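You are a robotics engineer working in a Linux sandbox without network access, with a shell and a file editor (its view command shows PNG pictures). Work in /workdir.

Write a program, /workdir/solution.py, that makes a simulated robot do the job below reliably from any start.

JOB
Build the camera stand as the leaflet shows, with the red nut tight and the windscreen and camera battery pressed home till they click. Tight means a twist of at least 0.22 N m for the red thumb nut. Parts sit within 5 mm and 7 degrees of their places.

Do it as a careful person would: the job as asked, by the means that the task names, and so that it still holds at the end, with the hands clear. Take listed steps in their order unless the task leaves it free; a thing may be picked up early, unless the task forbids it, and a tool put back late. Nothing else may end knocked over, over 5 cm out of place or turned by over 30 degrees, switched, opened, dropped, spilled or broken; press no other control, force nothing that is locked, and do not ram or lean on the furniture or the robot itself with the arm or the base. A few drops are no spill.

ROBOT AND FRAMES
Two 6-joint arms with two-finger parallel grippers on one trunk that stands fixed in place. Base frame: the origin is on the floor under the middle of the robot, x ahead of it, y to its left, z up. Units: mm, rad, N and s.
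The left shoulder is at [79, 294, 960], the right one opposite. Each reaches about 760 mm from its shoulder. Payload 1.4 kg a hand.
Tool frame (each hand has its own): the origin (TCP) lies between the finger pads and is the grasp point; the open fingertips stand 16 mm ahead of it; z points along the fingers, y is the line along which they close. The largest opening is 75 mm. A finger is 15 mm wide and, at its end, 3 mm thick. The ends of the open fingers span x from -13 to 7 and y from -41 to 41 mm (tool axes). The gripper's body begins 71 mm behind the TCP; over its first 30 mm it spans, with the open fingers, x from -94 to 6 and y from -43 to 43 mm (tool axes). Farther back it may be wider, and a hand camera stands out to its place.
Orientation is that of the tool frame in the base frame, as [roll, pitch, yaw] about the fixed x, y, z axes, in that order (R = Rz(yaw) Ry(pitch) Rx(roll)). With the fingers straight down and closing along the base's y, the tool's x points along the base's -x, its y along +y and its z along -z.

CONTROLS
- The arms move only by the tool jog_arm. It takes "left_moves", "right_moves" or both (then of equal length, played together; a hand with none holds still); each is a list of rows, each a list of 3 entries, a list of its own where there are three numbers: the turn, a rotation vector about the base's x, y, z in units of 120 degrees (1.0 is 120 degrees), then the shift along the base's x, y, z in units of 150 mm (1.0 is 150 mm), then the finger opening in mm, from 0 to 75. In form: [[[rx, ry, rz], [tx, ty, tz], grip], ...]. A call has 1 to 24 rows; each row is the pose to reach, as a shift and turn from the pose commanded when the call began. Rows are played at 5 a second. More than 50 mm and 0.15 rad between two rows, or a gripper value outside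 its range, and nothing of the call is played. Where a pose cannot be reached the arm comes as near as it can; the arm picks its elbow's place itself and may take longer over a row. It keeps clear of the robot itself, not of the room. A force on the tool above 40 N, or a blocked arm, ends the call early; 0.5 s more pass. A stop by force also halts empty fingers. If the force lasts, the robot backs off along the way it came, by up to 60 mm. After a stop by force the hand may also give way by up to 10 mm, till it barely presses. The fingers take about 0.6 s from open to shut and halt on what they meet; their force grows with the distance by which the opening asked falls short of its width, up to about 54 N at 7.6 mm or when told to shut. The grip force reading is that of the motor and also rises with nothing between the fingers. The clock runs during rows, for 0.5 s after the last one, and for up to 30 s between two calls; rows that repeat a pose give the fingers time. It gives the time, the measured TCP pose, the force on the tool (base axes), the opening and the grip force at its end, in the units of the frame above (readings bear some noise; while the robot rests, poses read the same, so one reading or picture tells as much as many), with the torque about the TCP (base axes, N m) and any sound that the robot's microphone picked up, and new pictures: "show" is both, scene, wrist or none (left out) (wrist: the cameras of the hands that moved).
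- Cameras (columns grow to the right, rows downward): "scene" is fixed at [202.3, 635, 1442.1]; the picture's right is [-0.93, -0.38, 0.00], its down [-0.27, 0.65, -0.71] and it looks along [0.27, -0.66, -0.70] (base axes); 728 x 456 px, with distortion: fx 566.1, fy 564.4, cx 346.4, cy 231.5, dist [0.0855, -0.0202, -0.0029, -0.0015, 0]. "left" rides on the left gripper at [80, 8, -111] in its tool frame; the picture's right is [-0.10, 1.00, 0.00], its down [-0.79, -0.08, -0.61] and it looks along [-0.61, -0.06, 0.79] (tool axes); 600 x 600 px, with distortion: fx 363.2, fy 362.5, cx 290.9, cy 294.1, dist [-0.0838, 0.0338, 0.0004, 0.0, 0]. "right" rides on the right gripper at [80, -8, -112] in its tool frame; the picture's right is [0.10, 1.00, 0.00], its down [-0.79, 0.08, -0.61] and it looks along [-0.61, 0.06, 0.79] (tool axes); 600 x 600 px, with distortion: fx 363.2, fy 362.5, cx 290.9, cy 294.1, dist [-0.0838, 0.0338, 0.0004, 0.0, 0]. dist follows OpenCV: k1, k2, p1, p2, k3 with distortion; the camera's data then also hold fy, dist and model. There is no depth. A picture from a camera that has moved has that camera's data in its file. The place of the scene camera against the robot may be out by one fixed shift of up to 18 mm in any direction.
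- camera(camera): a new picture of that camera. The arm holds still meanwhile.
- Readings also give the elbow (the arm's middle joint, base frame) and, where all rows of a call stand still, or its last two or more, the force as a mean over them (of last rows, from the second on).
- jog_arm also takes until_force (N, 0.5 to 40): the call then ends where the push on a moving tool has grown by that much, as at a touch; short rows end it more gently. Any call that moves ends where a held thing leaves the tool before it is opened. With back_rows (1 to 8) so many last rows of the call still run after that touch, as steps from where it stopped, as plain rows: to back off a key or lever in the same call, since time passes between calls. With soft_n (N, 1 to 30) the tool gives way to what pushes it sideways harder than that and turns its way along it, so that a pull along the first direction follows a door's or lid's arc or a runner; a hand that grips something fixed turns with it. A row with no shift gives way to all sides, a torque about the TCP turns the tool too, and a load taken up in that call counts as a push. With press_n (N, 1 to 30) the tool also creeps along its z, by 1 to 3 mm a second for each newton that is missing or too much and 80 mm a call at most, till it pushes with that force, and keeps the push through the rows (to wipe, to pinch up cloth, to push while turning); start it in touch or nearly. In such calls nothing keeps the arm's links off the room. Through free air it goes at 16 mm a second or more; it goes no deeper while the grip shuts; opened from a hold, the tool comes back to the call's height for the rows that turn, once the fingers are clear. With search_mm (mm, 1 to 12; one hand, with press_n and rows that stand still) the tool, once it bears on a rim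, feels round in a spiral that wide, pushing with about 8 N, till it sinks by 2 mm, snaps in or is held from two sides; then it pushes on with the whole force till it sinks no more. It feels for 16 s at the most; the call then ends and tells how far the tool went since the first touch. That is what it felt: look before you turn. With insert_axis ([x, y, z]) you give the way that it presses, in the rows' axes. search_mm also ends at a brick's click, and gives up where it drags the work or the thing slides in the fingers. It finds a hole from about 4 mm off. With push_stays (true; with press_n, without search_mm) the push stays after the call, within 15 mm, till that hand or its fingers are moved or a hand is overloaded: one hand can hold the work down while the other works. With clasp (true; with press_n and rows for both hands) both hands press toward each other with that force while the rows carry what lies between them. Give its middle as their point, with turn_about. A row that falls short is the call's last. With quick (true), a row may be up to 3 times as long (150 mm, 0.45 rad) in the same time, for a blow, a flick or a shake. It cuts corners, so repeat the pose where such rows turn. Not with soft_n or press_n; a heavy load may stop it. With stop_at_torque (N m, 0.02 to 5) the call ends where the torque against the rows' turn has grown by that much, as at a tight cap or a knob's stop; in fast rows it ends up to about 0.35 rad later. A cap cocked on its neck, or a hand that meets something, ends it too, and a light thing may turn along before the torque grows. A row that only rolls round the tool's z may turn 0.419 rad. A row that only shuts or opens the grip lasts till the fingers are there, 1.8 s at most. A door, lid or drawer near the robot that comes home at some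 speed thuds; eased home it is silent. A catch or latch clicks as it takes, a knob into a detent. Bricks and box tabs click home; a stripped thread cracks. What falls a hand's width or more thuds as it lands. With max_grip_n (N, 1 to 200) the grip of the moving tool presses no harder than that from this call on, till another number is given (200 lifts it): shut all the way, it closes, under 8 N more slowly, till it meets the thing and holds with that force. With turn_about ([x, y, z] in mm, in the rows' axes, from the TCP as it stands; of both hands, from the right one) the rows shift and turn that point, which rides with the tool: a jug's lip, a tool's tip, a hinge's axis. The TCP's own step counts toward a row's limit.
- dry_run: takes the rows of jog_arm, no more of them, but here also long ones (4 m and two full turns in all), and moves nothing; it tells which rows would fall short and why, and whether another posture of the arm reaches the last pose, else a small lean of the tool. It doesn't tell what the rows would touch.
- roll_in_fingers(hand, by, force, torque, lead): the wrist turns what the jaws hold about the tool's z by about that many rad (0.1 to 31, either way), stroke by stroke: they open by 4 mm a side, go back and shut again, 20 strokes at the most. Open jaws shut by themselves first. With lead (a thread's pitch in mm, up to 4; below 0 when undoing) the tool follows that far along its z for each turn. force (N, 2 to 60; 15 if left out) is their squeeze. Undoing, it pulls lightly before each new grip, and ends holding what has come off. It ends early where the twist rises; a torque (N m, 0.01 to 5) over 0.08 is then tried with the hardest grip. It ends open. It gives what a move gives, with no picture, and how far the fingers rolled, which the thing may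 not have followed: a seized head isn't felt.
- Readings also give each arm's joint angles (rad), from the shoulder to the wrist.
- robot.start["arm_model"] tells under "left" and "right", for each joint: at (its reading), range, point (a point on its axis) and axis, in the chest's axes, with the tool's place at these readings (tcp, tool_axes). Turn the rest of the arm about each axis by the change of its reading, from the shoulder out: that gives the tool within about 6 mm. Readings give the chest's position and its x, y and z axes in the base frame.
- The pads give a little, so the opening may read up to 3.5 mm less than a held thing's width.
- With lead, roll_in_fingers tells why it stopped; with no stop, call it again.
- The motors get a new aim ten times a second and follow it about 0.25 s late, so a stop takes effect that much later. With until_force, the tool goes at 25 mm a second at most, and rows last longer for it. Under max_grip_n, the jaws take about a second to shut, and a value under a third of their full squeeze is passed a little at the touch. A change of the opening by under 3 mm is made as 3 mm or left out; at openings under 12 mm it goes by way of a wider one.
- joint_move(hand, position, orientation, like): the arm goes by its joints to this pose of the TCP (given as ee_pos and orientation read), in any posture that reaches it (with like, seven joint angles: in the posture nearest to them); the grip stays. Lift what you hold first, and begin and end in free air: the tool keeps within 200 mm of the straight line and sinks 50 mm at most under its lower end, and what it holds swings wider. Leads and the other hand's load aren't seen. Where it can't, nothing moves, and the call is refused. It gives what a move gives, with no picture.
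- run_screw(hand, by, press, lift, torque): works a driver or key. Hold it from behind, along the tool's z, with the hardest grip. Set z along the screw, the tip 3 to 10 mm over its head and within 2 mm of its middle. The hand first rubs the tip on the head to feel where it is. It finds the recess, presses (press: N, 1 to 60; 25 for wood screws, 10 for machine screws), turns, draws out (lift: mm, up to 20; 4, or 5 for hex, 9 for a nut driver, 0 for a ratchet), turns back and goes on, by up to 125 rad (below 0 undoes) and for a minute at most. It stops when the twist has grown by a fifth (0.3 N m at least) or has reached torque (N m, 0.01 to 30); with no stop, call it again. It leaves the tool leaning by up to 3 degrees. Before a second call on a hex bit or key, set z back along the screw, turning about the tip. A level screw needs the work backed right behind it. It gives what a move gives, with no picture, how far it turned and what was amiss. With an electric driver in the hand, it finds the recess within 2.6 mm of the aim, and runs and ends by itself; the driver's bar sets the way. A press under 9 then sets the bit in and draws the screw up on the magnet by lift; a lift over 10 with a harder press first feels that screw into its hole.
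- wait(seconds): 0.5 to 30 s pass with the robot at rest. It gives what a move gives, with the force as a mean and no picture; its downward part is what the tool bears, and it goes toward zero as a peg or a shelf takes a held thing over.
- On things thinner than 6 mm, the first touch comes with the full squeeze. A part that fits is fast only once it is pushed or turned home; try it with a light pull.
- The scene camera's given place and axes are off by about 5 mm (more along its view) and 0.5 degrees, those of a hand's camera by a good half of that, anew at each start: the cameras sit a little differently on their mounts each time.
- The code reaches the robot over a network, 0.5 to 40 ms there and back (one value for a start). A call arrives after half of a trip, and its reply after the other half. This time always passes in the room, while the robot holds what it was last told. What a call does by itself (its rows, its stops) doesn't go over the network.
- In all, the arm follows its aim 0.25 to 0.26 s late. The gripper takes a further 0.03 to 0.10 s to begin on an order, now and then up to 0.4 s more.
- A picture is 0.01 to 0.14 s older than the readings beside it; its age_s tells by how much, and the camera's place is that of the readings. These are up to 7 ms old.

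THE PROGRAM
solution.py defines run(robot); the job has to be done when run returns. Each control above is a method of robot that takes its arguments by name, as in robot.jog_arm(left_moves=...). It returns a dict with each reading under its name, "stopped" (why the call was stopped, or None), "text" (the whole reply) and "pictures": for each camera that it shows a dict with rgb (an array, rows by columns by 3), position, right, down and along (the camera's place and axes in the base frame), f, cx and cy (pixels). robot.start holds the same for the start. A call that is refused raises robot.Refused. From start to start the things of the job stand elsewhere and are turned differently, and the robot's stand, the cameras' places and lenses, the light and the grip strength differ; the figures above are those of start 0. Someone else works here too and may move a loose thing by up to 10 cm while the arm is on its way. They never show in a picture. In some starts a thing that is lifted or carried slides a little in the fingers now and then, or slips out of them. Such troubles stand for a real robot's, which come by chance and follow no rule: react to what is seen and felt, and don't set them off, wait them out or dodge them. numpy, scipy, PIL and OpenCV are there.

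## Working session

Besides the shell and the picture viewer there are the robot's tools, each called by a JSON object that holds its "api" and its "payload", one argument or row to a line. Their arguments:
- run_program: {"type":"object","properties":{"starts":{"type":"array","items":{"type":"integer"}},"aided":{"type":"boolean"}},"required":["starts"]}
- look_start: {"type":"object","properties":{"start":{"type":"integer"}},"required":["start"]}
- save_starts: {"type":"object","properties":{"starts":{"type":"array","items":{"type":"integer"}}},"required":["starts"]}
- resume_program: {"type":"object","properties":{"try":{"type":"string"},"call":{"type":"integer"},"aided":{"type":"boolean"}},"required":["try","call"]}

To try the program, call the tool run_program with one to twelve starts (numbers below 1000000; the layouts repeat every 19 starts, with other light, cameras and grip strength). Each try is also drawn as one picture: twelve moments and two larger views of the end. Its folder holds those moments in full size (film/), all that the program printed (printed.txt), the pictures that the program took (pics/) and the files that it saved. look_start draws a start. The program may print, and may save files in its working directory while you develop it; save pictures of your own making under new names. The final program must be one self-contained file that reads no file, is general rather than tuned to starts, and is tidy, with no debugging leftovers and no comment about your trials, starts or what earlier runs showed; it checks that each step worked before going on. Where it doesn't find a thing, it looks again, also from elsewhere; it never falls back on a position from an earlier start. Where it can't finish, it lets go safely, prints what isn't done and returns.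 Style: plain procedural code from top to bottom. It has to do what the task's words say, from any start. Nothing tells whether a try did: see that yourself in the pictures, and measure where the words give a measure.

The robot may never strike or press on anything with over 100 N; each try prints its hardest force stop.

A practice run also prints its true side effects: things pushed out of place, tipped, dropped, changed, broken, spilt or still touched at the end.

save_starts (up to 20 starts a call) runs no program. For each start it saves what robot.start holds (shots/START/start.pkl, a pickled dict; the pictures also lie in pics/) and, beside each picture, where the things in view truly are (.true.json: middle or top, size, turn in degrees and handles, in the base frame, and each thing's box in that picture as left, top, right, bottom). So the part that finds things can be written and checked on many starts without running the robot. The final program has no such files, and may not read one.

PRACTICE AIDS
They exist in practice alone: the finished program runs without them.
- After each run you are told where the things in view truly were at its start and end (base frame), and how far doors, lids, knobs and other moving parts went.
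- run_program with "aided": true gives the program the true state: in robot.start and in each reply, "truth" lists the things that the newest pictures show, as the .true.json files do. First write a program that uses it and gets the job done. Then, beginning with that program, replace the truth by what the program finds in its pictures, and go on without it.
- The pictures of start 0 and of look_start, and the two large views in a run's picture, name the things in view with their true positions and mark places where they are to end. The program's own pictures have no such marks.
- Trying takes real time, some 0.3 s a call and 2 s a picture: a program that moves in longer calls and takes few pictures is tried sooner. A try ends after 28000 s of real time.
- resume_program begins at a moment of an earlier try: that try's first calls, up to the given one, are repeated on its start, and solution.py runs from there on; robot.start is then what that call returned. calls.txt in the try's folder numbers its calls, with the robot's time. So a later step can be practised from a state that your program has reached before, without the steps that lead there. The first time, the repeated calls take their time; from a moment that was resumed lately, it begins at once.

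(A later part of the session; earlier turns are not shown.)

```bash
cd /workdir && sed -n 2061,2421p solution.py
```

```text
def misfit(job, hands, name, height):
    """Sees how the held part stands to its seat; gives the tool pose that has it so far above, and the step to that."""
    b, S, hand = job.things[name], PARTS[name], hands[0]
    seen = observe(job, hands, with_base(name, IN_HAND))[1]
    if not seen[name].good and not seen[name].hidden:
        raise Trouble(f"the {name} does not show in the {hand.name} hand")
    if S.base in seen and seen[S.base].seen > 100 and seen[S.base].share < 0.6:
        job.done -= set(list(PARTS)[list(PARTS).index(S.base):])
        raise Trouble(f"the {S.base} no longer shows in its place")
    pose = place_of(job, b)
    goal = raised(nearest_turn(S, seat_of(job, name), pose), height)
    return goal @ inv(b.pose), apart(pose, goal)


def line_up(job, hands, name):
    """Brings the held part just over its seat's mouth; gives the tool pose in which it would be home."""
    hand, b, height = hands[0], job.things[name], PARTS[name].depth + 5
    for tolerance in (0.7, 0.9, 1.2, 1.4, 1.7, 2, np.inf):
        pose, step = misfit(job, hands, name, height)
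        if max(np.linalg.norm(step[:2]), abs(step[2]) / 4, size(step)[1] / 2) < tolerance:
            return raised(pose, -height)
        home_in(job, hand, pose, b.pose[:3, 3])


def shake(job, hand, tip, radius):
    """Circles and twists a little about the commanded pose, so that a part pressed on a rim slips in."""
    lever, aim = frame(tip), hand.aim
    play(job, hand, [shove(aim @ lever, np.sin(t) * np.r_[radius * np.cos(7 * t), radius * np.sin(7 * t), 0, 0, 0,
                                                        0.05 * np.sin(5 * t)]) @ inv(lever)
                     for t in np.linspace(0, np.pi, 24)])


def clicked(job):
    return "snap" in job.heard or "click" in job.heard


def ease_off(job, hand):
    play(job, hand, steps_to(hand.aim, apart(hand.aim, hand.read), 4, 0.03))


def sink(job, hand, home):
    """Lowers the held part into its seat, shaking it on the rim and leaning on it inside; gives the height left."""
    S, tip = PARTS[hand.load], job.things[hand.load].pose[:3, 3]

    def height():
        return carry(tool_pose(hand), tip)[2] - carry(home, tip)[2]

    start, slack, top = tool_pose(hand), apart(hand.read, hand.aim), height()
    held_by_edges, snaps_in = hand.held_width > 10 * np.ptp(S.corners, axis=0).min(), S.clicks and not S.give
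    now, force, shakes = top, 0, [] if held_by_edges else [2, 3.5]
    for _ in range(30):
        outside = now > S.rim - 1.5
        goal = max(now - (4 if force else 11), S.rim - (1 if force else 4) if outside else S.slack - 2)
        aim = leaning(hand, shove(reading_at(hand, raised(start, goal - top)), slack), tip, force)
        play(job, hand, steps_to(hand.aim, apart(hand.aim, aim), 2, 0.02) + [aim] * 2)
        before, now = now, height()
        if clicked(job) or now < S.slack + 1.5 + force / 3 and not snaps_in:
            break
        if before - now > 2:
            continue
        if now < S.rim - 2 or not force:
            force += 2
        elif shakes:
            shake(job, hand, tip, shakes.pop(0))
            now = height()
        else:
            break
        if force > S.push or hand.force[2] > 30:
            break
    if force:
        ease_off(job, hand)
    if S.clicks and clicked(job):
        job.fast.add(hand.load)
    return now


def is_seated(job, name):
    S = PARTS[name]
    return not differ(S, job.things[name].pose, seat_of(job, name), *((6.5, 9) if name in job.fast else S.play))


def height_in_seat(job, name):
    """How far a part that stands in its seat is from home; inf if it is held, stands askew or lies elsewhere."""
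    b, seat = job.things[name], seat_of(job, name)
    step = apart(seat, nearest_turn(b.shape, b.pose, seat))
    inside = np.linalg.norm(step[:2]) < 5 and -8 < step[2] < b.shape.rim - 2 and size(step)[1] < 9
    return step[2] if inside and b.hand is None else np.inf


def inspect(job, hands, name):
    """Sees where a part that was let go has come to rest and which way it faces, if need be from elsewhere."""
    b, S = job.things[name], PARTS[name]
    views, bodies = observe(job, hands, with_base(name, SETTLING))
    if not bodies[name].good or S.clicks and not clicked(job) and bodies[name].share < 0.78:
        hunt(job, name)
    elif S.ways:
        b.rivals = [(20 * (k == 0), b.pose @ T) for k, T in enumerate(S.ways)]
        weigh_rivals(job, name, views)
    if S.ways:
        make_sure(job, name)


def put_in(job, name):
    """Brings the held part into its seat and lets it go."""
    b, S = job.things[name], PARTS[name]
    hand = job.hands[b.hand]
    park(job, job.hands[OTHER[hand.name]])
    travel(job, hand, raised(seat_of(job, name), S.depth + 20) @ inv(b.pose))
    hands, job.heard = watch(job, hand, name), ""
    for _ in range(3):
        home = line_up(job, hands, name)
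        if sink(job, hand, home) < S.rim - 4 or name in job.fast:
            break
        glide(job, hand, raised(home, S.depth + 14), 4)
    else:
        raise Trouble(f"the {name} does not enter its seat")
    if name not in job.fast:
        step = misfit(job, hands, name, 0)[1]
        if -step[2] > S.rim - 2 or abs(step[1]) > 3.5 or size(step)[1] > 13:
            raise Trouble(f"the {name} slid in the fingers instead of entering its seat")
    let_go(job, hand)
    inspect(job, hands, name)


def press_home(job, name, found_there):
    """Presses on a part's top with the shut fingertips, harder and harder, till it clicks.

    A part that a search has found in its seat, and that stands the hardest push, was home already.
    """
    b, S, tip = job.things[name], PARTS[name], np.array([5.6, 0, FINGERTIP])
    top = frame(carry(b.pose, S.corners[:, 2].max() * Z))
    tools = np.array([top @ spin(Z, heading) @ spin(Y, 180 - tilt) @ frame(-tip)
                      for heading in range(-90, 91, 10) for tilt in range(10, 61, 5)])
    costs = {side: tool_costs(hand, tools, np.zeros(len(tools)), 25, obstacles(job, hand, (name,), False), 0)
             + np.linalg.norm(twists(hand, postures_for(hand, tools), tip)[:, 3:], axis=1) / 40
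             for side, hand in job.hands.items()}
    hand = job.hands[min(HANDS, key=lambda side: costs[side].min())]
    if costs[hand.name].min() == np.inf:
        raise Trouble(f"the {name} cannot be pressed home")
    pose = tools[costs[hand.name].argmin()]
    park(job, job.hands[OTHER[hand.name]])
    travel(job, hand, raised(pose, 20), 0)
    observe(job, [hand], with_base(name, SETTLING))
    pose = frame(carry(b.pose, S.corners[:, 2].max() * Z)) @ inv(top) @ pose
    home_in(job, hand, raised(pose, 3), tip)
    spot, base = carry(reading_at(hand, pose), tip), hand.aim
    for force in range(2, 36 if S.clicks else 10, 3):
        miss = spot - carry(hand.read, tip)
        base = frame(miss * [0.5, 0.5, 0]) @ raised(base, carry(hand.read, tip)[2] - 2 - carry(base, tip)[2])
        aim = leaning(hand, base, tip, force)
        stopped = play(job, hand, steps_to(hand.aim, apart(hand.aim, aim), 2, 0.03) + [aim] * 3, may_stop=True)
        if clicked(job) or stopped or hand.force[2] > 33:
            break
    if clicked(job) or found_there and hand.force[2] > 28:
        job.fast.add(name)
    ease_off(job, hand)
    glide(job, hand, raised(tool_pose(hand), 25), 6)
    inspect(job, [hand], name)


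TIGHT, NUT_PITCH = 0.38, 1.0
NUT_GRIP, NUT_TIP, NUT_OPENING = 16.0, np.array([0, 0, FINGERTIP - 6]), 43.0


def round_nut(centre, tilt, headings):
    return np.array([frame(centre) @ spin(Z, heading) @ spin(Y, 180 - tilt) @ frame(-NUT_TIP) for heading in headings])


def widest_stroke(job):
    """The hand, its tilt and the headings, clockwise, that let it turn the nut farthest in one stroke."""
    centre, headings, best = carry(seat_of(job, "nut"), NUT_GRIP * Z), np.arange(120, -121, -6), (0,)
    for hand, tilt in product(job.hands.values(), (35, 40, 45, 50, 55)):
        tools = round_nut(centre, tilt, headings)
        free = tool_costs(hand, tools, np.full(len(tools), 33.0), 7, obstacles(job, hand, ("nut",), False), 10) < np.inf
        for stretch in np.split(np.arange(len(free)), np.flatnonzero(~free)):
            stretch = stretch[free[stretch]]
            stretch = stretch[max(0, len(stretch) - 19) // 2:][:19]
            if len(stretch) - abs(tilt - 44) / 10 > best[0]:
                best = len(stretch) - abs(tilt - 44) / 10, hand, tilt, headings[stretch]
    if best[0] < 5:
        raise Trouble("no hand has room to turn the nut")
    return best[1:]


def twist_on(hand):
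    return (hand.torque - np.cross(hand.read[:3, :3] @ NUT_TIP / 1000, hand.force))[2]


def screw_down(job):
    """Turns the nut stroke by stroke, at last in small steps, till it takes well over the twist that is asked."""
    b, spread = job.things["nut"], (0.5, 0.5, 2, 1, 1, 8)
    hand, tilt, headings = widest_stroke(job)
    park(job, job.hands[OTHER[hand.name]])
    travel(job, hand, backed(round_nut(carry(b.pose, NUT_GRIP * Z), tilt, headings)[0], 30), NUT_OPENING)
    observe(job, [hand], {"nut": spread, "post": SEATED})
    glide(job, hand, round_nut(carry(b.pose, NUT_GRIP * Z), tilt, headings)[0], 5)
    idle, near, twist = [0.15], False, 0
    for stroke in range(int(3600 / np.ptp(headings))):
        poses = [reading_at(hand, T) for T in round_nut(carry(b.pose, NUT_GRIP * Z), tilt, headings)]
        hand.grip = 0
        if near:
            set_grip(job, hand, 0, max_grip_n=200)
            for pose in poses[1:]:
                play(job, hand, [pose] * 3)
                twist = twist_on(hand) - np.median(idle)
                if twist > TIGHT:
                    break
        else:
            near = play(job, hand, [hand.aim, *poses[1:], poses[-1]], may_stop=True, max_grip_n=25, stop_at_torque=0.15)
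            idle.append(twist_on(hand))
            near = near or idle[-1] > np.median(idle) + 0.12
        held = 28 < hand.width < 36
        if near:
            play(job, hand, [hand.read])
        if twist > TIGHT or not held:
            break
        hand.grip, k = NUT_OPENING, np.argmin([size(apart(hand.read, T))[1] for T in poses])
        play(job, hand, [hand.aim, *poses[k::-1], poses[0]], max_grip_n=200)
        b.pose = raised(b.pose, NUT_PITCH * (headings[k] - headings[0]) / 360)
        if stroke % 5 == 4:
            observe(job, [hand], {"nut": spread, "post": SEATED, "arm": SETTLING})
    hand.held_width = 34
    back_off(job, hand)
    observe(job, [hand], {"nut": spread, "post": SEATED, "arm": SETTLING})
    if not (held and twist > TIGHT):
        raise Trouble("the nut does not come tight")
    job.fast.add("nut")


def bring_home(job, name):
    """Picks a part up, changes the grasp till it suits the seat, and puts the part in."""
    for _ in range(10):
        b = job.things[name]
        if b.hand is None:
            pick_up(job, name)
            continue
        (cost,), (turned,) = seating_costs(job, name, present_grasp(job, name))[b.hand]
        if cost < np.inf:
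            b.pose = b.pose @ inv(turned)
            return put_in(job, name)
        regrasp(job, name)
    raise Trouble(f"the {name} does not come to lie well in a hand")


# ---------------------------------------------------------------- the job

ATTEMPTS = 7


def survey(job):
    """Finds the cameras' places on the hands, the kit and all the parts."""
    for hand in job.hands.values():
        hand.kit = frame((450, 50, 745))
        fit_mount(hand, view(job.robot.start["pictures"][hand.name], hand.name))
    job.things["unknown"] = body(solid([*LOW_THINGS.pieces, box(30, 190, 50, 300, 0, 192)]), np.eye(4))
    views = []
    park(job, job.hands["right"])
    for name, spots in (("left", ((-110, 150), (50, 280))), ("right", ((-120, -130), (0, -320), (130, -100)))):
        views.append(find_kit(job, name))
        hand = job.hands[name]
        if name == "left":
            job.hands["right"].kit = hand.kit
        for spot in spots:
            travel(job, hand, viewpoint(job, hand, square(30, 30, 75, spot), (270, 320, 370), from_above))
            views.append(look(job, hand))
        park(job, hand)
    del job.things["unknown"]
    for name in ("post", "microphone", "diffuser", "nut", "arm", "windscreen", "battery", "lamp", "camera"):
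        found = search(job, name, views, holder_poses(PARTS[name]))
        if found:
            adopt(job, name, found)
        else:
            attempt(job, hunt, name, views)


def attempt(job, step, *arguments):
    """Does a step and tells whether it went through."""
    try:
        step(job, *arguments)
        return True
    except (Trouble, job.robot.Refused, ValueError, LookupError, cv2.error) as trouble:
        print(f"{step.__name__}: {trouble}")
        return False


def get_clear(job, hand):
    """Takes a hand out of what it was doing: a loaded one rises, an empty one opens and draws back."""
    ease_off(job, hand)
    if hand.load in job.fast:
        let_go(job, hand)
    elif hand.load:
        withdraw(job, hand, raised(tool_pose(hand), PARTS[hand.load].depth + 15), 5)
    elif clearance(hand, posture(hand)[None], obstacles(job, hand), hand.width)[0] < 12 or hand.grip == 0:
        hand.held_width = hand.width
        back_off(job, hand)


def recover(job, name, tries):
    """Frees the hands after trouble and finds out anew where the part is."""
    for hand in sorted(job.hands.values(), key=lambda hand: hand.load is not None):
        hand.shunned.append(tool_pose(hand))
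        attempt(job, get_clear, hand)
    for hand in job.hands.values():
        if hand.load and (not attempt(job, check_hold, hand) or hand.load != name
                          or tries % 2 == 0 and PARTS[name].firm):
            put_aside(job, hand)
    if not any(hand.load for hand in job.hands.values()):
        hunt(job, name)


def mount(job, name, tries):
    """Does what is left to do for one part and checks the outcome."""
    S = PARTS[name]
    if tries:
        recover(job, name, tries)
    elif name not in job.things:
        hunt(job, name)
    anew = height_in_seat(job, name) == np.inf or tries % 3 == 2 and name != "nut" and not is_seated(job, name)
    if anew:
        job.fast.discard(name)
        bring_home(job, name)
    height = height_in_seat(job, name)
    if height < np.inf and name == "nut":
        screw_down(job)
    elif height < np.inf and (name not in job.fast if S.clicks else height > S.play[0] - 1):
        press_home(job, name, not anew)
    if not is_seated(job, name) or S.clicks and name not in job.fast:
        raise Trouble(f"the {name} does not sit in its place")
    job.done.add(name)
    for hand in job.hands.values():
        hand.shunned = []


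def build(job):
    """Works on the first part of the leaflet that is not in its place, till there is none."""
    tries = dict.fromkeys(PARTS, 0)
    while len(job.done) < len(PARTS):
        name = next(name for name in PARTS if name not in job.done)
        if tries[name] == ATTEMPTS:
            raise Trouble(f"giving up on the {name}")
        attempt(job, mount, name, tries[name])
        tries[name] += 1


def run(robot):
    """Builds the stand, frees the hands and tells how far it got."""
    job = SimpleNamespace(robot=robot, hands={name: new_hand(name, robot.start) for name in HANDS},
                          things={}, lost={}, fast=set(), done=set(), heard="")
    if attempt(job, survey):
        attempt(job, build)
    for hand in job.hands.values():
        if len(job.done) < len(PARTS):
            attempt(job, get_clear, hand)
        if hand.load:
            attempt(job, put_aside, hand)
    for hand in job.hands.values():
        attempt(job, park, hand)
    left = [name for name in PARTS if name not in job.done]
    print("Not done: " + ", ".join(left) if left else "The camera stand is built.")
```

```bash
cd /workdir && cp solution.py tmp/final_057.py && grep -n -E "open\(|pickle|truth|import " solution.py
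```

```text
6:from copy import copy
7:from functools import cache
8:from itertools import product
9:from types import SimpleNamespace
11:import cv2
12:import numpy as np
13:from scipy.linalg import block_diag
14:from scipy.spatial.transform import Rotation
```

{"api": "run_program", "payload": {
  "starts": [226,227,228,229,230,231,232,233,234,235,236,237]
}}

```text
start 226: the program ran to its end; ended at 1052 s after 442 calls; force stops 0; side effects: none; picture: runs/057_start226/film.png
truly, at the start (base frame, mm): silver post middle [553.0, 125.0, 839.0], turned -90.0 degrees; blue camera arm middle [497.0, 185.0, 755.0], turned 0.0 degrees; black camera middle [289.0, 42.0, 774.0], turned 11.0 degrees; small lamp middle [578.0, -230.0, 757.0], turned 177.0 degrees; white diffuser middle [478.0, -305.0, 770.0], turned -90.0 degrees; silver microphone middle [568.0, -320.0, 789.0], turned -90.0 degrees; red thumb nut middle [302.0, 101.0, 756.0], turned -36.0 degrees; yellow camera battery middle [565.0, -387.0, 746.0], turned 90.0 degrees; orange windscreen middle [459.0, -222.0, 759.0], turned 148.0 degrees; stand plate middle [448.0, -50.0, 767.0], turned -90.0 degrees; grey kit board middle [458.0, -50.0, 755.0], turned -90.0 degrees
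truly, at the end (base frame, mm): silver post middle [508.0, -50.0, 847.0], turned -90.0 degrees; blue camera arm middle [462.0, -50.0, 923.0], turned -91.0 degrees; black camera middle [427.0, -50.0, 933.0], turned -91.0 degrees; small lamp middle [509.0, 26.0, 805.0], turned -90.0 degrees; white diffuser middle [502.0, 26.0, 845.0], turned -90.0 degrees; silver microphone middle [510.0, -126.0, 797.0], turned -88.0 degrees; red thumb nut middle [507.0, -50.0, 939.0], turned -10.0 degrees; yellow camera battery middle [427.0, -50.0, 959.0], turned 89.0 degrees; orange windscreen middle [510.0, -126.0, 836.0], turned 42.0 degrees
The camera stand is built.

start 227: the program ran to its end; ended at 1013 s after 405 calls; force stops 0; side effects: none; picture: runs/057_start227/film.png
truly, at the start (base frame, mm): silver post middle [603.0, 175.0, 839.0], turned -90.0 degrees; blue camera arm middle [504.0, 239.0, 755.0], turned 155.0 degrees; black camera middle [372.0, -71.0, 774.0], turned -18.0 degrees; small lamp middle [638.0, 65.0, 757.0], turned -23.0 degrees; white diffuser middle [528.0, -255.0, 770.0], turned -90.0 degrees; silver microphone middle [618.0, -270.0, 789.0], turned -90.0 degrees; red thumb nut middle [542.0, 138.0, 756.0], turned -102.0 degrees; yellow camera battery middle [478.0, -209.0, 751.0], turned 34.0 degrees; orange windscreen middle [361.0, -173.0, 759.0], turned 150.0 degrees
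truly, at the end (base frame, mm): silver post middle [559.0, 0.0, 847.0], turned -90.0 degrees; blue camera arm middle [513.0, 0.0, 923.0], turned -90.0 degrees; black camera middle [477.0, 0.0, 933.0], turned -90.0 degrees; small lamp middle [559.0, 76.0, 805.0], turned -89.0 degrees; white diffuser middle [553.0, 76.0, 845.0], turned -89.0 degrees; silver microphone middle [560.0, -76.0, 797.0], turned -76.0 degrees; red thumb nut middle [557.0, 0.0, 939.0], turned -107.0 degrees; yellow camera battery middle [477.0, 0.0, 959.0], turned -90.0 degrees; orange windscreen middle [560.0, -76.0, 836.0], turned 96.0 degrees
The camera stand is built.

start 228: the program ran to its end; ended at 1134 s after 457 calls; force stops 0; side effects: none; picture: runs/057_start228/film.png
truly, at the start (base frame, mm): silver post middle [603.0, 175.0, 839.0], turned -90.0 degrees; blue camera arm middle [506.0, 303.0, 755.0], turned -9.0 degrees; black camera middle [357.0, 54.0, 774.0], turned 93.0 degrees; small lamp middle [638.0, -52.0, 757.0], turned 3.0 degrees; white diffuser middle [528.0, -255.0, 770.0], turned -90.0 degrees; silver microphone middle [618.0, -270.0, 789.0], turned -90.0 degrees; red thumb nut middle [419.0, 189.0, 756.0], turned -26.0 degrees; yellow camera battery middle [570.0, -352.0, 746.0], turned -163.0 degrees; orange windscreen middle [337.0, -110.0, 760.0], turned -77.0 degrees; stand plate middle [498.0, 0.0, 767.0], turned -90.0 degrees; grey kit board middle [508.0, 0.0, 755.0], turned -90.0 degrees
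truly, at the end (base frame, mm): silver post middle [559.0, 0.0, 847.0], turned -90.0 degrees; blue camera arm middle [513.0, 1.0, 923.0], turned -90.0 degrees; black camera middle [477.0, 1.0, 933.0], turned -90.0 degrees; small lamp middle [559.0, 76.0, 805.0], turned -92.0 degrees; white diffuser middle [553.0, 76.0, 845.0], turned -93.0 degrees; silver microphone middle [560.0, -76.0, 797.0], turned -86.0 degrees; red thumb nut middle [557.0, 0.0, 939.0], turned -79.0 degrees; yellow camera battery middle [477.0, 1.0, 959.0], turned 89.0 degrees; orange windscreen middle [560.0, -76.0, 836.0], turned -174.0 degrees
mount: the lamp slipped out of the right hand
mount: the lamp slipped out of the right hand
The camera stand is built.

start 229: the program ran to its end; ended at 984 s after 425 calls; force stops 0; side effects: none; picture: runs/057_start229/film.png
truly, at the start (base frame, mm): silver post middle [553.0, 175.0, 839.0], turned -90.0 degrees; blue camera arm middle [508.0, 363.0, 753.0], turned -172.0 degrees; black camera middle [395.0, -182.0, 775.0], turned -6.0 degrees; small lamp middle [587.0, -120.0, 757.0], turned 35.0 degrees; white diffuser middle [478.0, -255.0, 770.0], turned -90.0 degrees; silver microphone middle [568.0, -270.0, 789.0], turned -90.0 degrees; red thumb nut middle [304.0, 15.0, 756.0], turned 109.0 degrees; yellow camera battery middle [455.0, -325.0, 748.0], turned -77.0 degrees; orange windscreen middle [314.0, -86.0, 759.0], turned -120.0 degrees; stand plate middle [448.0, 0.0, 767.0], turned -90.0 degrees; grey kit board middle [458.0, 0.0, 755.0], turned -90.0 degrees; stand leaflet middle [738.0, 0.0, 873.0], turned -90.0 degrees
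truly, at the end (base frame, mm): silver post middle [508.0, 0.0, 847.0], turned -90.0 degrees; blue camera arm middle [462.0, 0.0, 923.0], turned -90.0 degrees; black camera middle [427.0, 0.0, 933.0], turned -90.0 degrees; small lamp middle [509.0, 76.0, 805.0], turned -91.0 degrees; white diffuser middle [503.0, 76.0, 845.0], turned -90.0 degrees; silver microphone middle [510.0, -76.0, 797.0], turned -86.0 degrees; red thumb nut middle [507.0, 0.0, 939.0], turned 128.0 degrees; yellow camera battery middle [426.0, 0.0, 960.0], turned -91.0 degrees; orange windscreen middle [510.0, -76.0, 836.0], turned 91.0 degrees
mount: the battery is not where it was
The camera stand is built.

start 230: the program ran to its end; ended at 957 s after 408 calls; force stops 0; side effects: none; picture: runs/057_start230/film.png
truly, at the start (base frame, mm): silver post middle [603.0, 275.0, 839.0], turned -90.0 degrees; blue camera arm middle [578.0, 376.0, 755.0], turned -173.0 degrees; black camera middle [363.0, -56.0, 774.0], turned -101.0 degrees; small lamp middle [635.0, -12.0, 757.0], turned -26.0 degrees; white diffuser middle [528.0, -155.0, 770.0], turned -90.0 degrees; silver microphone middle [618.0, -170.0, 789.0], turned -90.0 degrees; red thumb nut middle [357.0, 239.0, 756.0], turned -43.0 degrees; yellow camera battery middle [498.0, -289.0, 746.0], turned 54.0 degrees; orange windscreen middle [364.0, 110.0, 759.0], turned 1.0 degrees; stand plate middle [498.0, 100.0, 767.0], turned -90.0 degrees; grey kit board middle [508.0, 100.0, 755.0], turned -90.0 degrees
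truly, at the end (base frame, mm): silver post middle [559.0, 100.0, 847.0], turned -90.0 degrees; blue camera arm middle [513.0, 101.0, 923.0], turned -90.0 degrees; black camera middle [477.0, 101.0, 933.0], turned -90.0 degrees; small lamp middle [559.0, 176.0, 805.0], turned -90.0 degrees; white diffuser middle [553.0, 175.0, 845.0], turned -90.0 degrees; silver microphone middle [560.0, 24.0, 797.0], turned -62.0 degrees; red thumb nut middle [557.0, 101.0, 939.0], turned -39.0 degrees; yellow camera battery middle [477.0, 101.0, 959.0], turned 90.0 degrees; orange windscreen middle [560.0, 24.0, 836.0], turned 61.0 degrees
mount: the right hand did not get hold of the camera
The camera stand is built.

start 231: the program ran to its end; ended at 1064 s after 449 calls; force stops 0; side effects: none; picture: runs/057_start231/film.png
truly, at the start (base frame, mm): silver post middle [553.0, 275.0, 839.0], turned -90.0 degrees; blue camera arm middle [398.0, 380.0, 755.0], turned 92.0 degrees; black camera middle [392.0, -80.0, 775.0], turned 61.0 degrees; small lamp middle [569.0, 120.0, 757.0], turned 150.0 degrees; white diffuser middle [478.0, -155.0, 770.0], turned -90.0 degrees; silver microphone middle [568.0, -170.0, 789.0], turned -90.0 degrees; red thumb nut middle [427.0, 247.0, 756.0], turned 136.0 degrees; yellow camera battery middle [562.0, -276.0, 746.0], turned 118.0 degrees; orange windscreen middle [293.0, 59.0, 759.0], turned -147.0 degrees; stand plate middle [448.0, 100.0, 767.0], turned -90.0 degrees; grey kit board middle [458.0, 100.0, 755.0], turned -90.0 degrees
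truly, at the end (base frame, mm): silver post middle [509.0, 100.0, 847.0], turned -90.0 degrees; blue camera arm middle [463.0, 100.0, 923.0], turned -90.0 degrees; black camera middle [428.0, 101.0, 933.0], turned -91.0 degrees; small lamp middle [510.0, 176.0, 805.0], turned -90.0 degrees; white diffuser middle [503.0, 176.0, 845.0], turned -90.0 degrees; silver microphone middle [510.0, 24.0, 797.0], turned -91.0 degrees; red thumb nut middle [508.0, 100.0, 939.0], turned 67.0 degrees; yellow camera battery middle [427.0, 101.0, 959.0], turned -91.0 degrees; orange windscreen middle [510.0, 24.0, 836.0], turned 105.0 degrees; stand plate middle [448.0, 100.0, 767.0], turned -90.0 degrees
The camera stand is built.

start 232: the program ran to its end; ended at 927 s after 394 calls; force stops 0; side effects: none; picture: runs/057_start232/film.png
truly, at the start (base frame, mm): silver post middle [553.0, 225.0, 839.0], turned -90.0 degrees; blue camera arm middle [476.0, 265.0, 755.0], turned -12.0 degrees; black camera middle [305.0, 123.0, 774.0], turned 52.0 degrees; small lamp middle [570.0, -60.0, 757.0], turned 79.0 degrees; white diffuser middle [478.0, -205.0, 770.0], turned -90.0 degrees; silver microphone middle [568.0, -220.0, 789.0], turned -90.0 degrees; red thumb nut middle [298.0, 224.0, 756.0], turned -122.0 degrees; yellow camera battery middle [376.0, -258.0, 751.0], turned 32.0 degrees; orange windscreen middle [326.0, -70.0, 759.0], turned -60.0 degrees; stand plate middle [448.0, 50.0, 767.0], turned -90.0 degrees; grey kit board middle [458.0, 50.0, 755.0], turned -90.0 degrees
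truly, at the end (base frame, mm): silver post middle [509.0, 50.0, 847.0], turned -90.0 degrees; blue camera arm middle [463.0, 50.0, 923.0], turned -90.0 degrees; black camera middle [428.0, 51.0, 933.0], turned -90.0 degrees; small lamp middle [509.0, 126.0, 805.0], turned -90.0 degrees; white diffuser middle [503.0, 126.0, 845.0], turned -90.0 degrees; silver microphone middle [510.0, -26.0, 797.0], turned -89.0 degrees; red thumb nut middle [507.0, 50.0, 939.0], turned -134.0 degrees; yellow camera battery middle [427.0, 51.0, 959.0], turned -90.0 degrees; orange windscreen middle [510.0, -26.0, 836.0], turned 53.0 degrees
The camera stand is built.

start 233: the program ran to its end; ended at 866 s after 376 calls; force stops 0; side effects: none; picture: runs/057_start233/film.png
truly, at the start (base frame, mm): silver post middle [603.0, 125.0, 839.0], turned -90.0 degrees; blue camera arm middle [553.0, 254.0, 755.0], turned 141.0 degrees; black camera middle [441.0, -211.0, 775.0], turned -26.0 degrees; small lamp middle [603.0, -230.0, 797.0], turned -90.0 degrees; white diffuser middle [528.0, -305.0, 770.0], turned -90.0 degrees; silver microphone middle [618.0, -320.0, 789.0], turned -90.0 degrees; red thumb nut middle [373.0, -107.0, 756.0], turned -105.0 degrees; yellow camera battery middle [464.0, -341.0, 751.0], turned 153.0 degrees; orange windscreen middle [354.0, -227.0, 759.0], turned -57.0 degrees; stand plate middle [498.0, -50.0, 767.0], turned -90.0 degrees; grey kit board middle [508.0, -50.0, 755.0], turned -90.0 degrees
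truly, at the end (base frame, mm): silver post middle [559.0, -50.0, 847.0], turned -90.0 degrees; blue camera arm middle [513.0, -50.0, 923.0], turned -90.0 degrees; black camera middle [477.0, -50.0, 933.0], turned -90.0 degrees; small lamp middle [560.0, 26.0, 805.0], turned -90.0 degrees; white diffuser middle [553.0, 26.0, 845.0], turned -90.0 degrees; silver microphone middle [560.0, -126.0, 797.0], turned -45.0 degrees; red thumb nut middle [557.0, -50.0, 939.0], turned 164.0 degrees; yellow camera battery middle [477.0, -50.0, 960.0], turned 89.0 degrees; orange windscreen middle [560.0, -126.0, 836.0], turned -180.0 degrees
The camera stand is built.

start 234: the program ran to its end; ended at 935 s after 402 calls; force stops 0; side effects: none; picture: runs/057_start234/film.png
truly, at the start (base frame, mm): silver post middle [553.0, 275.0, 839.0], turned -90.0 degrees; blue camera arm middle [408.0, 429.0, 754.0], turned -172.0 degrees; black camera middle [291.0, 38.0, 774.0], turned -161.0 degrees; small lamp middle [594.0, 152.0, 757.0], turned -13.0 degrees; white diffuser middle [478.0, -155.0, 770.0], turned -90.0 degrees; silver microphone middle [568.0, -170.0, 789.0], turned -90.0 degrees; red thumb nut middle [300.0, 191.0, 756.0], turned -31.0 degrees; yellow camera battery middle [369.0, -220.0, 749.0], turned 46.0 degrees; orange windscreen middle [299.0, 104.0, 759.0], turned 86.0 degrees; stand plate middle [448.0, 100.0, 767.0], turned -90.0 degrees; grey kit board middle [458.0, 100.0, 755.0], turned -90.0 degrees
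truly, at the end (base frame, mm): silver post middle [509.0, 100.0, 847.0], turned -90.0 degrees; blue camera arm middle [463.0, 100.0, 923.0], turned -90.0 degrees; black camera middle [427.0, 101.0, 933.0], turned -90.0 degrees; small lamp middle [510.0, 176.0, 805.0], turned -90.0 degrees; white diffuser middle [432.0, 248.0, 746.0], turned 103.0 degrees; silver microphone middle [510.0, 24.0, 797.0], turned -89.0 degrees; red thumb nut middle [507.0, 100.0, 939.0], turned -21.0 degrees; yellow camera battery middle [427.0, 101.0, 959.0], turned 90.0 degrees; orange windscreen middle [510.0, 24.0, 836.0], turned 41.0 degrees
The camera stand is built.

start 235: the program ran to its end; ended at 965 s after 412 calls; force stops 0; side effects: none; picture: runs/057_start235/film.png
truly, at the start (base frame, mm): silver post middle [553.0, 275.0, 839.0], turned -90.0 degrees; blue camera arm middle [421.0, 281.0, 755.0], turned -123.0 degrees; black camera middle [318.0, 63.0, 774.0], turned -115.0 degrees; small lamp middle [581.0, -29.0, 757.0], turned 49.0 degrees; white diffuser middle [478.0, -155.0, 770.0], turned -90.0 degrees; silver microphone middle [568.0, -170.0, 789.0], turned -90.0 degrees; red thumb nut middle [289.0, 131.0, 756.0], turned -81.0 degrees; yellow camera battery middle [420.0, -141.0, 751.0], turned 24.0 degrees; orange windscreen middle [323.0, -2.0, 759.0], turned 106.0 degrees; stand plate middle [448.0, 100.0, 767.0], turned -90.0 degrees; grey kit board middle [458.0, 100.0, 755.0], turned -90.0 degrees
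truly, at the end (base frame, mm): silver post middle [509.0, 100.0, 847.0], turned -90.0 degrees; blue camera arm middle [463.0, 99.0, 923.0], turned -90.0 degrees; black camera middle [428.0, 99.0, 933.0], turned -90.0 degrees; small lamp middle [510.0, 176.0, 805.0], turned -90.0 degrees; white diffuser middle [503.0, 176.0, 845.0], turned -90.0 degrees; silver microphone middle [510.0, 24.0, 797.0], turned -68.0 degrees; red thumb nut middle [507.0, 99.0, 939.0], turned -98.0 degrees; yellow camera battery middle [427.0, 99.0, 959.0], turned 90.0 degrees; orange windscreen middle [510.0, 24.0, 836.0], turned 135.0 degrees; stand plate middle [448.0, 100.0, 767.0], turned -90.0 degrees
mount: the right hand did not get hold of the battery
The camera stand is built.

start 236: the program ran to its end; ended at 1002 s after 423 calls; force stops 0; side effects: none; picture: runs/057_start236/film.png
truly, at the start (base frame, mm): silver post middle [603.0, 325.0, 839.0], turned -90.0 degrees; blue camera arm middle [598.0, 416.0, 755.0], turned 115.0 degrees; black camera middle [459.0, -27.0, 774.0], turned -115.0 degrees; small lamp middle [694.0, 71.0, 773.0], turned -180.0 degrees; white diffuser middle [528.0, -105.0, 770.0], turned -90.0 degrees; silver microphone middle [618.0, -120.0, 789.0], turned -90.0 degrees; red thumb nut middle [370.0, -3.0, 756.0], turned 158.0 degrees; yellow camera battery middle [379.0, -154.0, 751.0], turned 95.0 degrees; orange windscreen middle [350.0, 61.0, 759.0], turned -171.0 degrees; stand plate middle [498.0, 150.0, 767.0], turned -90.0 degrees; grey kit board middle [508.0, 150.0, 755.0], turned -90.0 degrees
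truly, at the end (base frame, mm): silver post middle [559.0, 150.0, 847.0], turned -90.0 degrees; blue camera arm middle [513.0, 150.0, 923.0], turned -90.0 degrees; black camera middle [477.0, 150.0, 933.0], turned -90.0 degrees; small lamp middle [559.0, 226.0, 805.0], turned -91.0 degrees; white diffuser middle [553.0, 227.0, 845.0], turned -91.0 degrees; silver microphone middle [560.0, 74.0, 797.0], turned -89.0 degrees; red thumb nut middle [557.0, 150.0, 939.0], turned 125.0 degrees; yellow camera battery middle [477.0, 150.0, 959.0], turned 91.0 degrees; orange windscreen middle [560.0, 74.0, 836.0], turned -177.0 degrees; stand plate middle [498.0, 150.0, 767.0], turned -90.0 degrees; grey kit board middle [508.0, 150.0, 755.0], turned -90.0 degrees
The camera stand is built.

start 237: the program ran to its end; ended at 1042 s after 419 calls; force stops 0; side effects: none; picture: runs/057_start237/film.png
truly, at the start (base frame, mm): silver post middle [553.0, 325.0, 839.0], turned -90.0 degrees; blue camera arm middle [458.0, 424.0, 755.0], turned -87.0 degrees; black camera middle [308.0, -7.0, 774.0], turned -172.0 degrees; small lamp middle [591.0, 236.0, 757.0], turned 168.0 degrees; white diffuser middle [478.0, -105.0, 770.0], turned -90.0 degrees; silver microphone middle [568.0, -120.0, 789.0], turned -90.0 degrees; red thumb nut middle [278.0, 290.0, 751.0], turned -15.0 degrees; yellow camera battery middle [616.0, -120.0, 751.0], turned -18.0 degrees; orange windscreen middle [410.0, 292.0, 759.0], turned 68.0 degrees; stand plate middle [448.0, 150.0, 767.0], turned -90.0 degrees; grey kit board middle [458.0, 150.0, 755.0], turned -90.0 degrees
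truly, at the end (base frame, mm): silver post middle [509.0, 150.0, 847.0], turned -90.0 degrees; blue camera arm middle [463.0, 150.0, 923.0], turned -90.0 degrees; black camera middle [427.0, 151.0, 933.0], turned -90.0 degrees; small lamp middle [510.0, 226.0, 805.0], turned -90.0 degrees; white diffuser middle [504.0, 226.0, 845.0], turned -90.0 degrees; silver microphone middle [510.0, 74.0, 797.0], turned -83.0 degrees; red thumb nut middle [508.0, 151.0, 939.0], turned -33.0 degrees; yellow camera battery middle [427.0, 151.0, 959.0], turned 90.0 degrees; orange windscreen middle [510.0, 74.0, 836.0], turned 105.0 degrees; stand plate middle [448.0, 150.0, 767.0], turned -90.0 degrees; grey kit board middle [458.0, 150.0, 755.0], turned -90.0 degrees
The camera stand is built.
```

```bash
cd /workdir && ls runs/057_start234 runs/057_start234/film; ls runs/057_start234/pics | head -80 | tr '\n' ' '; cat runs/057_start234/printed.txt; sed -n 1,140p runs/057_start234/calls.txt | cut -c1-110
```

```text
runs/057_start234:
calls.txt
film
film.png
pics
printed.txt
solution.py

runs/057_start234/film:
00_0s.png
01_33s.png
02_87s.png
03_134s.png
04_172s.png
05_213s.png
06_269s.png
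07_341s.png
08_427s.png
09_604s.png
10_761s.png
11_935s.png
000_left.json 000_left.png 000_right.json 000_right.png 000_scene.json 000_scene.png 004_left.json 004_left.png 007_left.json 007_left.png 009_left.json 009_left.png 015_right.json 015_right.png 018_right.json 018_right.png 020_right.json 020_right.png 023_right.json 023_right.png 029_left.json 029_left.png 036_left.json 036_left.png 039_left.json 039_left.png 043_right.json 043_right.png 054_right.json 054_right.png 058_right.json 058_right.png 059_left.json 059_left.png 064_right.json 064_right.png 065_left.json 065_left.png 067_right.json 067_right.png 068_left.json 068_left.png 077_right.json 077_right.png 078_left.json 078_left.png 082_right.json 082_right.png 083_left.json 083_left.png 089_left.json 089_left.png 096_left.json 096_left.png 100_left.json 100_left.png 101_right.json 101_right.png 105_left.json 105_left.png 106_right.json 106_right.png 110_left.json 110_left.png 111_right.json 111_right.png 116_left.json 116_left.png 117_right.json 117_right.png 122_left.json 122_left.png 123_right.json 123_right.png 126_left.json 126_left.png 127_right.json 127_right.png 136_left.json 136_left.png The camera stand is built.
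1 10.0 s jog_arm
2 13.1 s jog_arm
3 13.1 s camera
4 18.9 s jog_arm
5 18.9 s camera
6 22.6 s jog_arm
7 22.6 s camera
8 28.0 s jog_arm
9 33.4 s jog_arm
10 34.7 s jog_arm
11 34.7 s camera
12 39.7 s jog_arm
13 39.7 s camera
14 42.4 s jog_arm
15 42.4 s camera
16 45.2 s jog_arm
17 45.2 s camera
18 50.7 s jog_arm
19 51.6 s jog_arm
20 86.7 s jog_arm
21 86.7 s camera
22 88.4 s jog_arm
23 90.1 s jog_arm
24 91.0 s jog_arm
25 92.1 s jog_arm
26 94.0 s jog_arm
27 94.0 s camera
28 101.5 s jog_arm
29 101.5 s camera
30 107.6 s jog_arm
31 110.1 s jog_arm
32 110.1 s camera
33 111.8 s jog_arm
34 113.7 s jog_arm
35 114.6 s jog_arm
36 116.2 s jog_arm
37 117.4 s jog_arm
38 119.3 s jog_arm
39 124.6 s jog_arm
40 125.8 s jog_arm
41 125.8 s camera
42 129.8 s jog_arm
43 134.0 s jog_arm
44 134.0 s camera
45 134.0 s camera
46 136.8 s jog_arm
47 139.3 s jog_arm
48 141.8 s jog_arm
49 141.8 s camera
50 141.9 s camera
51 144.7 s jog_arm
52 144.7 s camera
53 144.8 s camera
54 147.1 s jog_arm
55 149.0 s jog_arm
56 150.3 s jog_arm
57 152.0 s jog_arm
58 153.7 s jog_arm
59 155.5 s jog_arm
60 156.8 s jog_arm
61 156.8 s camera
62 156.8 s camera
63 158.0 s jog_arm
64 159.9 s jog_arm
65 159.9 s camera
66 160.0 s camera
67 171.8 s jog_arm
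68 173.2 s jog_arm
69 178.6 s jog_arm
70 179.6 s jog_arm
71 179.6 s camera
72 181.1 s jog_arm
73 182.9 s jog_arm
74 183.8 s jog_arm
75 185.5 s jog_arm
76 187.4 s jog_arm
77 187.4 s camera
78 191.4 s jog_arm
79 196.5 s jog_arm
80 196.5 s camera
81 196.6 s camera
82 199.5 s jog_arm
83 202.0 s jog_arm
84 202.0 s camera
85 202.1 s camera
86 204.8 s jog_arm
87 207.3 s jog_arm
88 209.8 s jog_arm
89 209.8 s camera
90 209.8 s camera
91 212.7 s jog_arm
92 215.2 s jog_arm
93 217.8 s jog_arm
94 217.8 s camera
95 217.9 s camera
96 220.7 s jog_arm
97 223.2 s jog_arm
98 225.7 s jog_arm
99 225.7 s camera
100 225.8 s camera
101 229.0 s jog_arm
102 231.5 s jog_arm
103 231.5 s camera
104 231.6 s camera
105 234.0 s jog_arm
106 235.9 s jog_arm
107 237.6 s jog_arm
108 239.2 s jog_arm
109 240.3 s jog_arm
110 242.0 s jog_arm
111 243.1 s jog_arm
112 243.1 s camera
113 243.2 s camera
114 244.8 s jog_arm
115 246.7 s jog_arm
116 246.7 s camera
117 246.8 s camera
118 253.6 s jog_arm
119 257.7 s jog_arm
120 257.7 s camera
121 259.4 s jog_arm
122 261.3 s jog_arm
123 262.2 s jog_arm
124 263.3 s jog_arm
125 265.6 s jog_arm
126 265.7 s camera
127 269.4 s jog_arm
128 273.5 s jog_arm
129 273.5 s camera
130 273.6 s camera
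131 277.0 s jog_arm
132 279.5 s jog_arm
133 282.0 s jog_arm
134 282.0 s camera
135 282.1 s camera
136 284.3 s jog_arm
137 286.4 s jog_arm
138 288.5 s jog_arm
139 288.5 s camera
140 288.6 s camera
```

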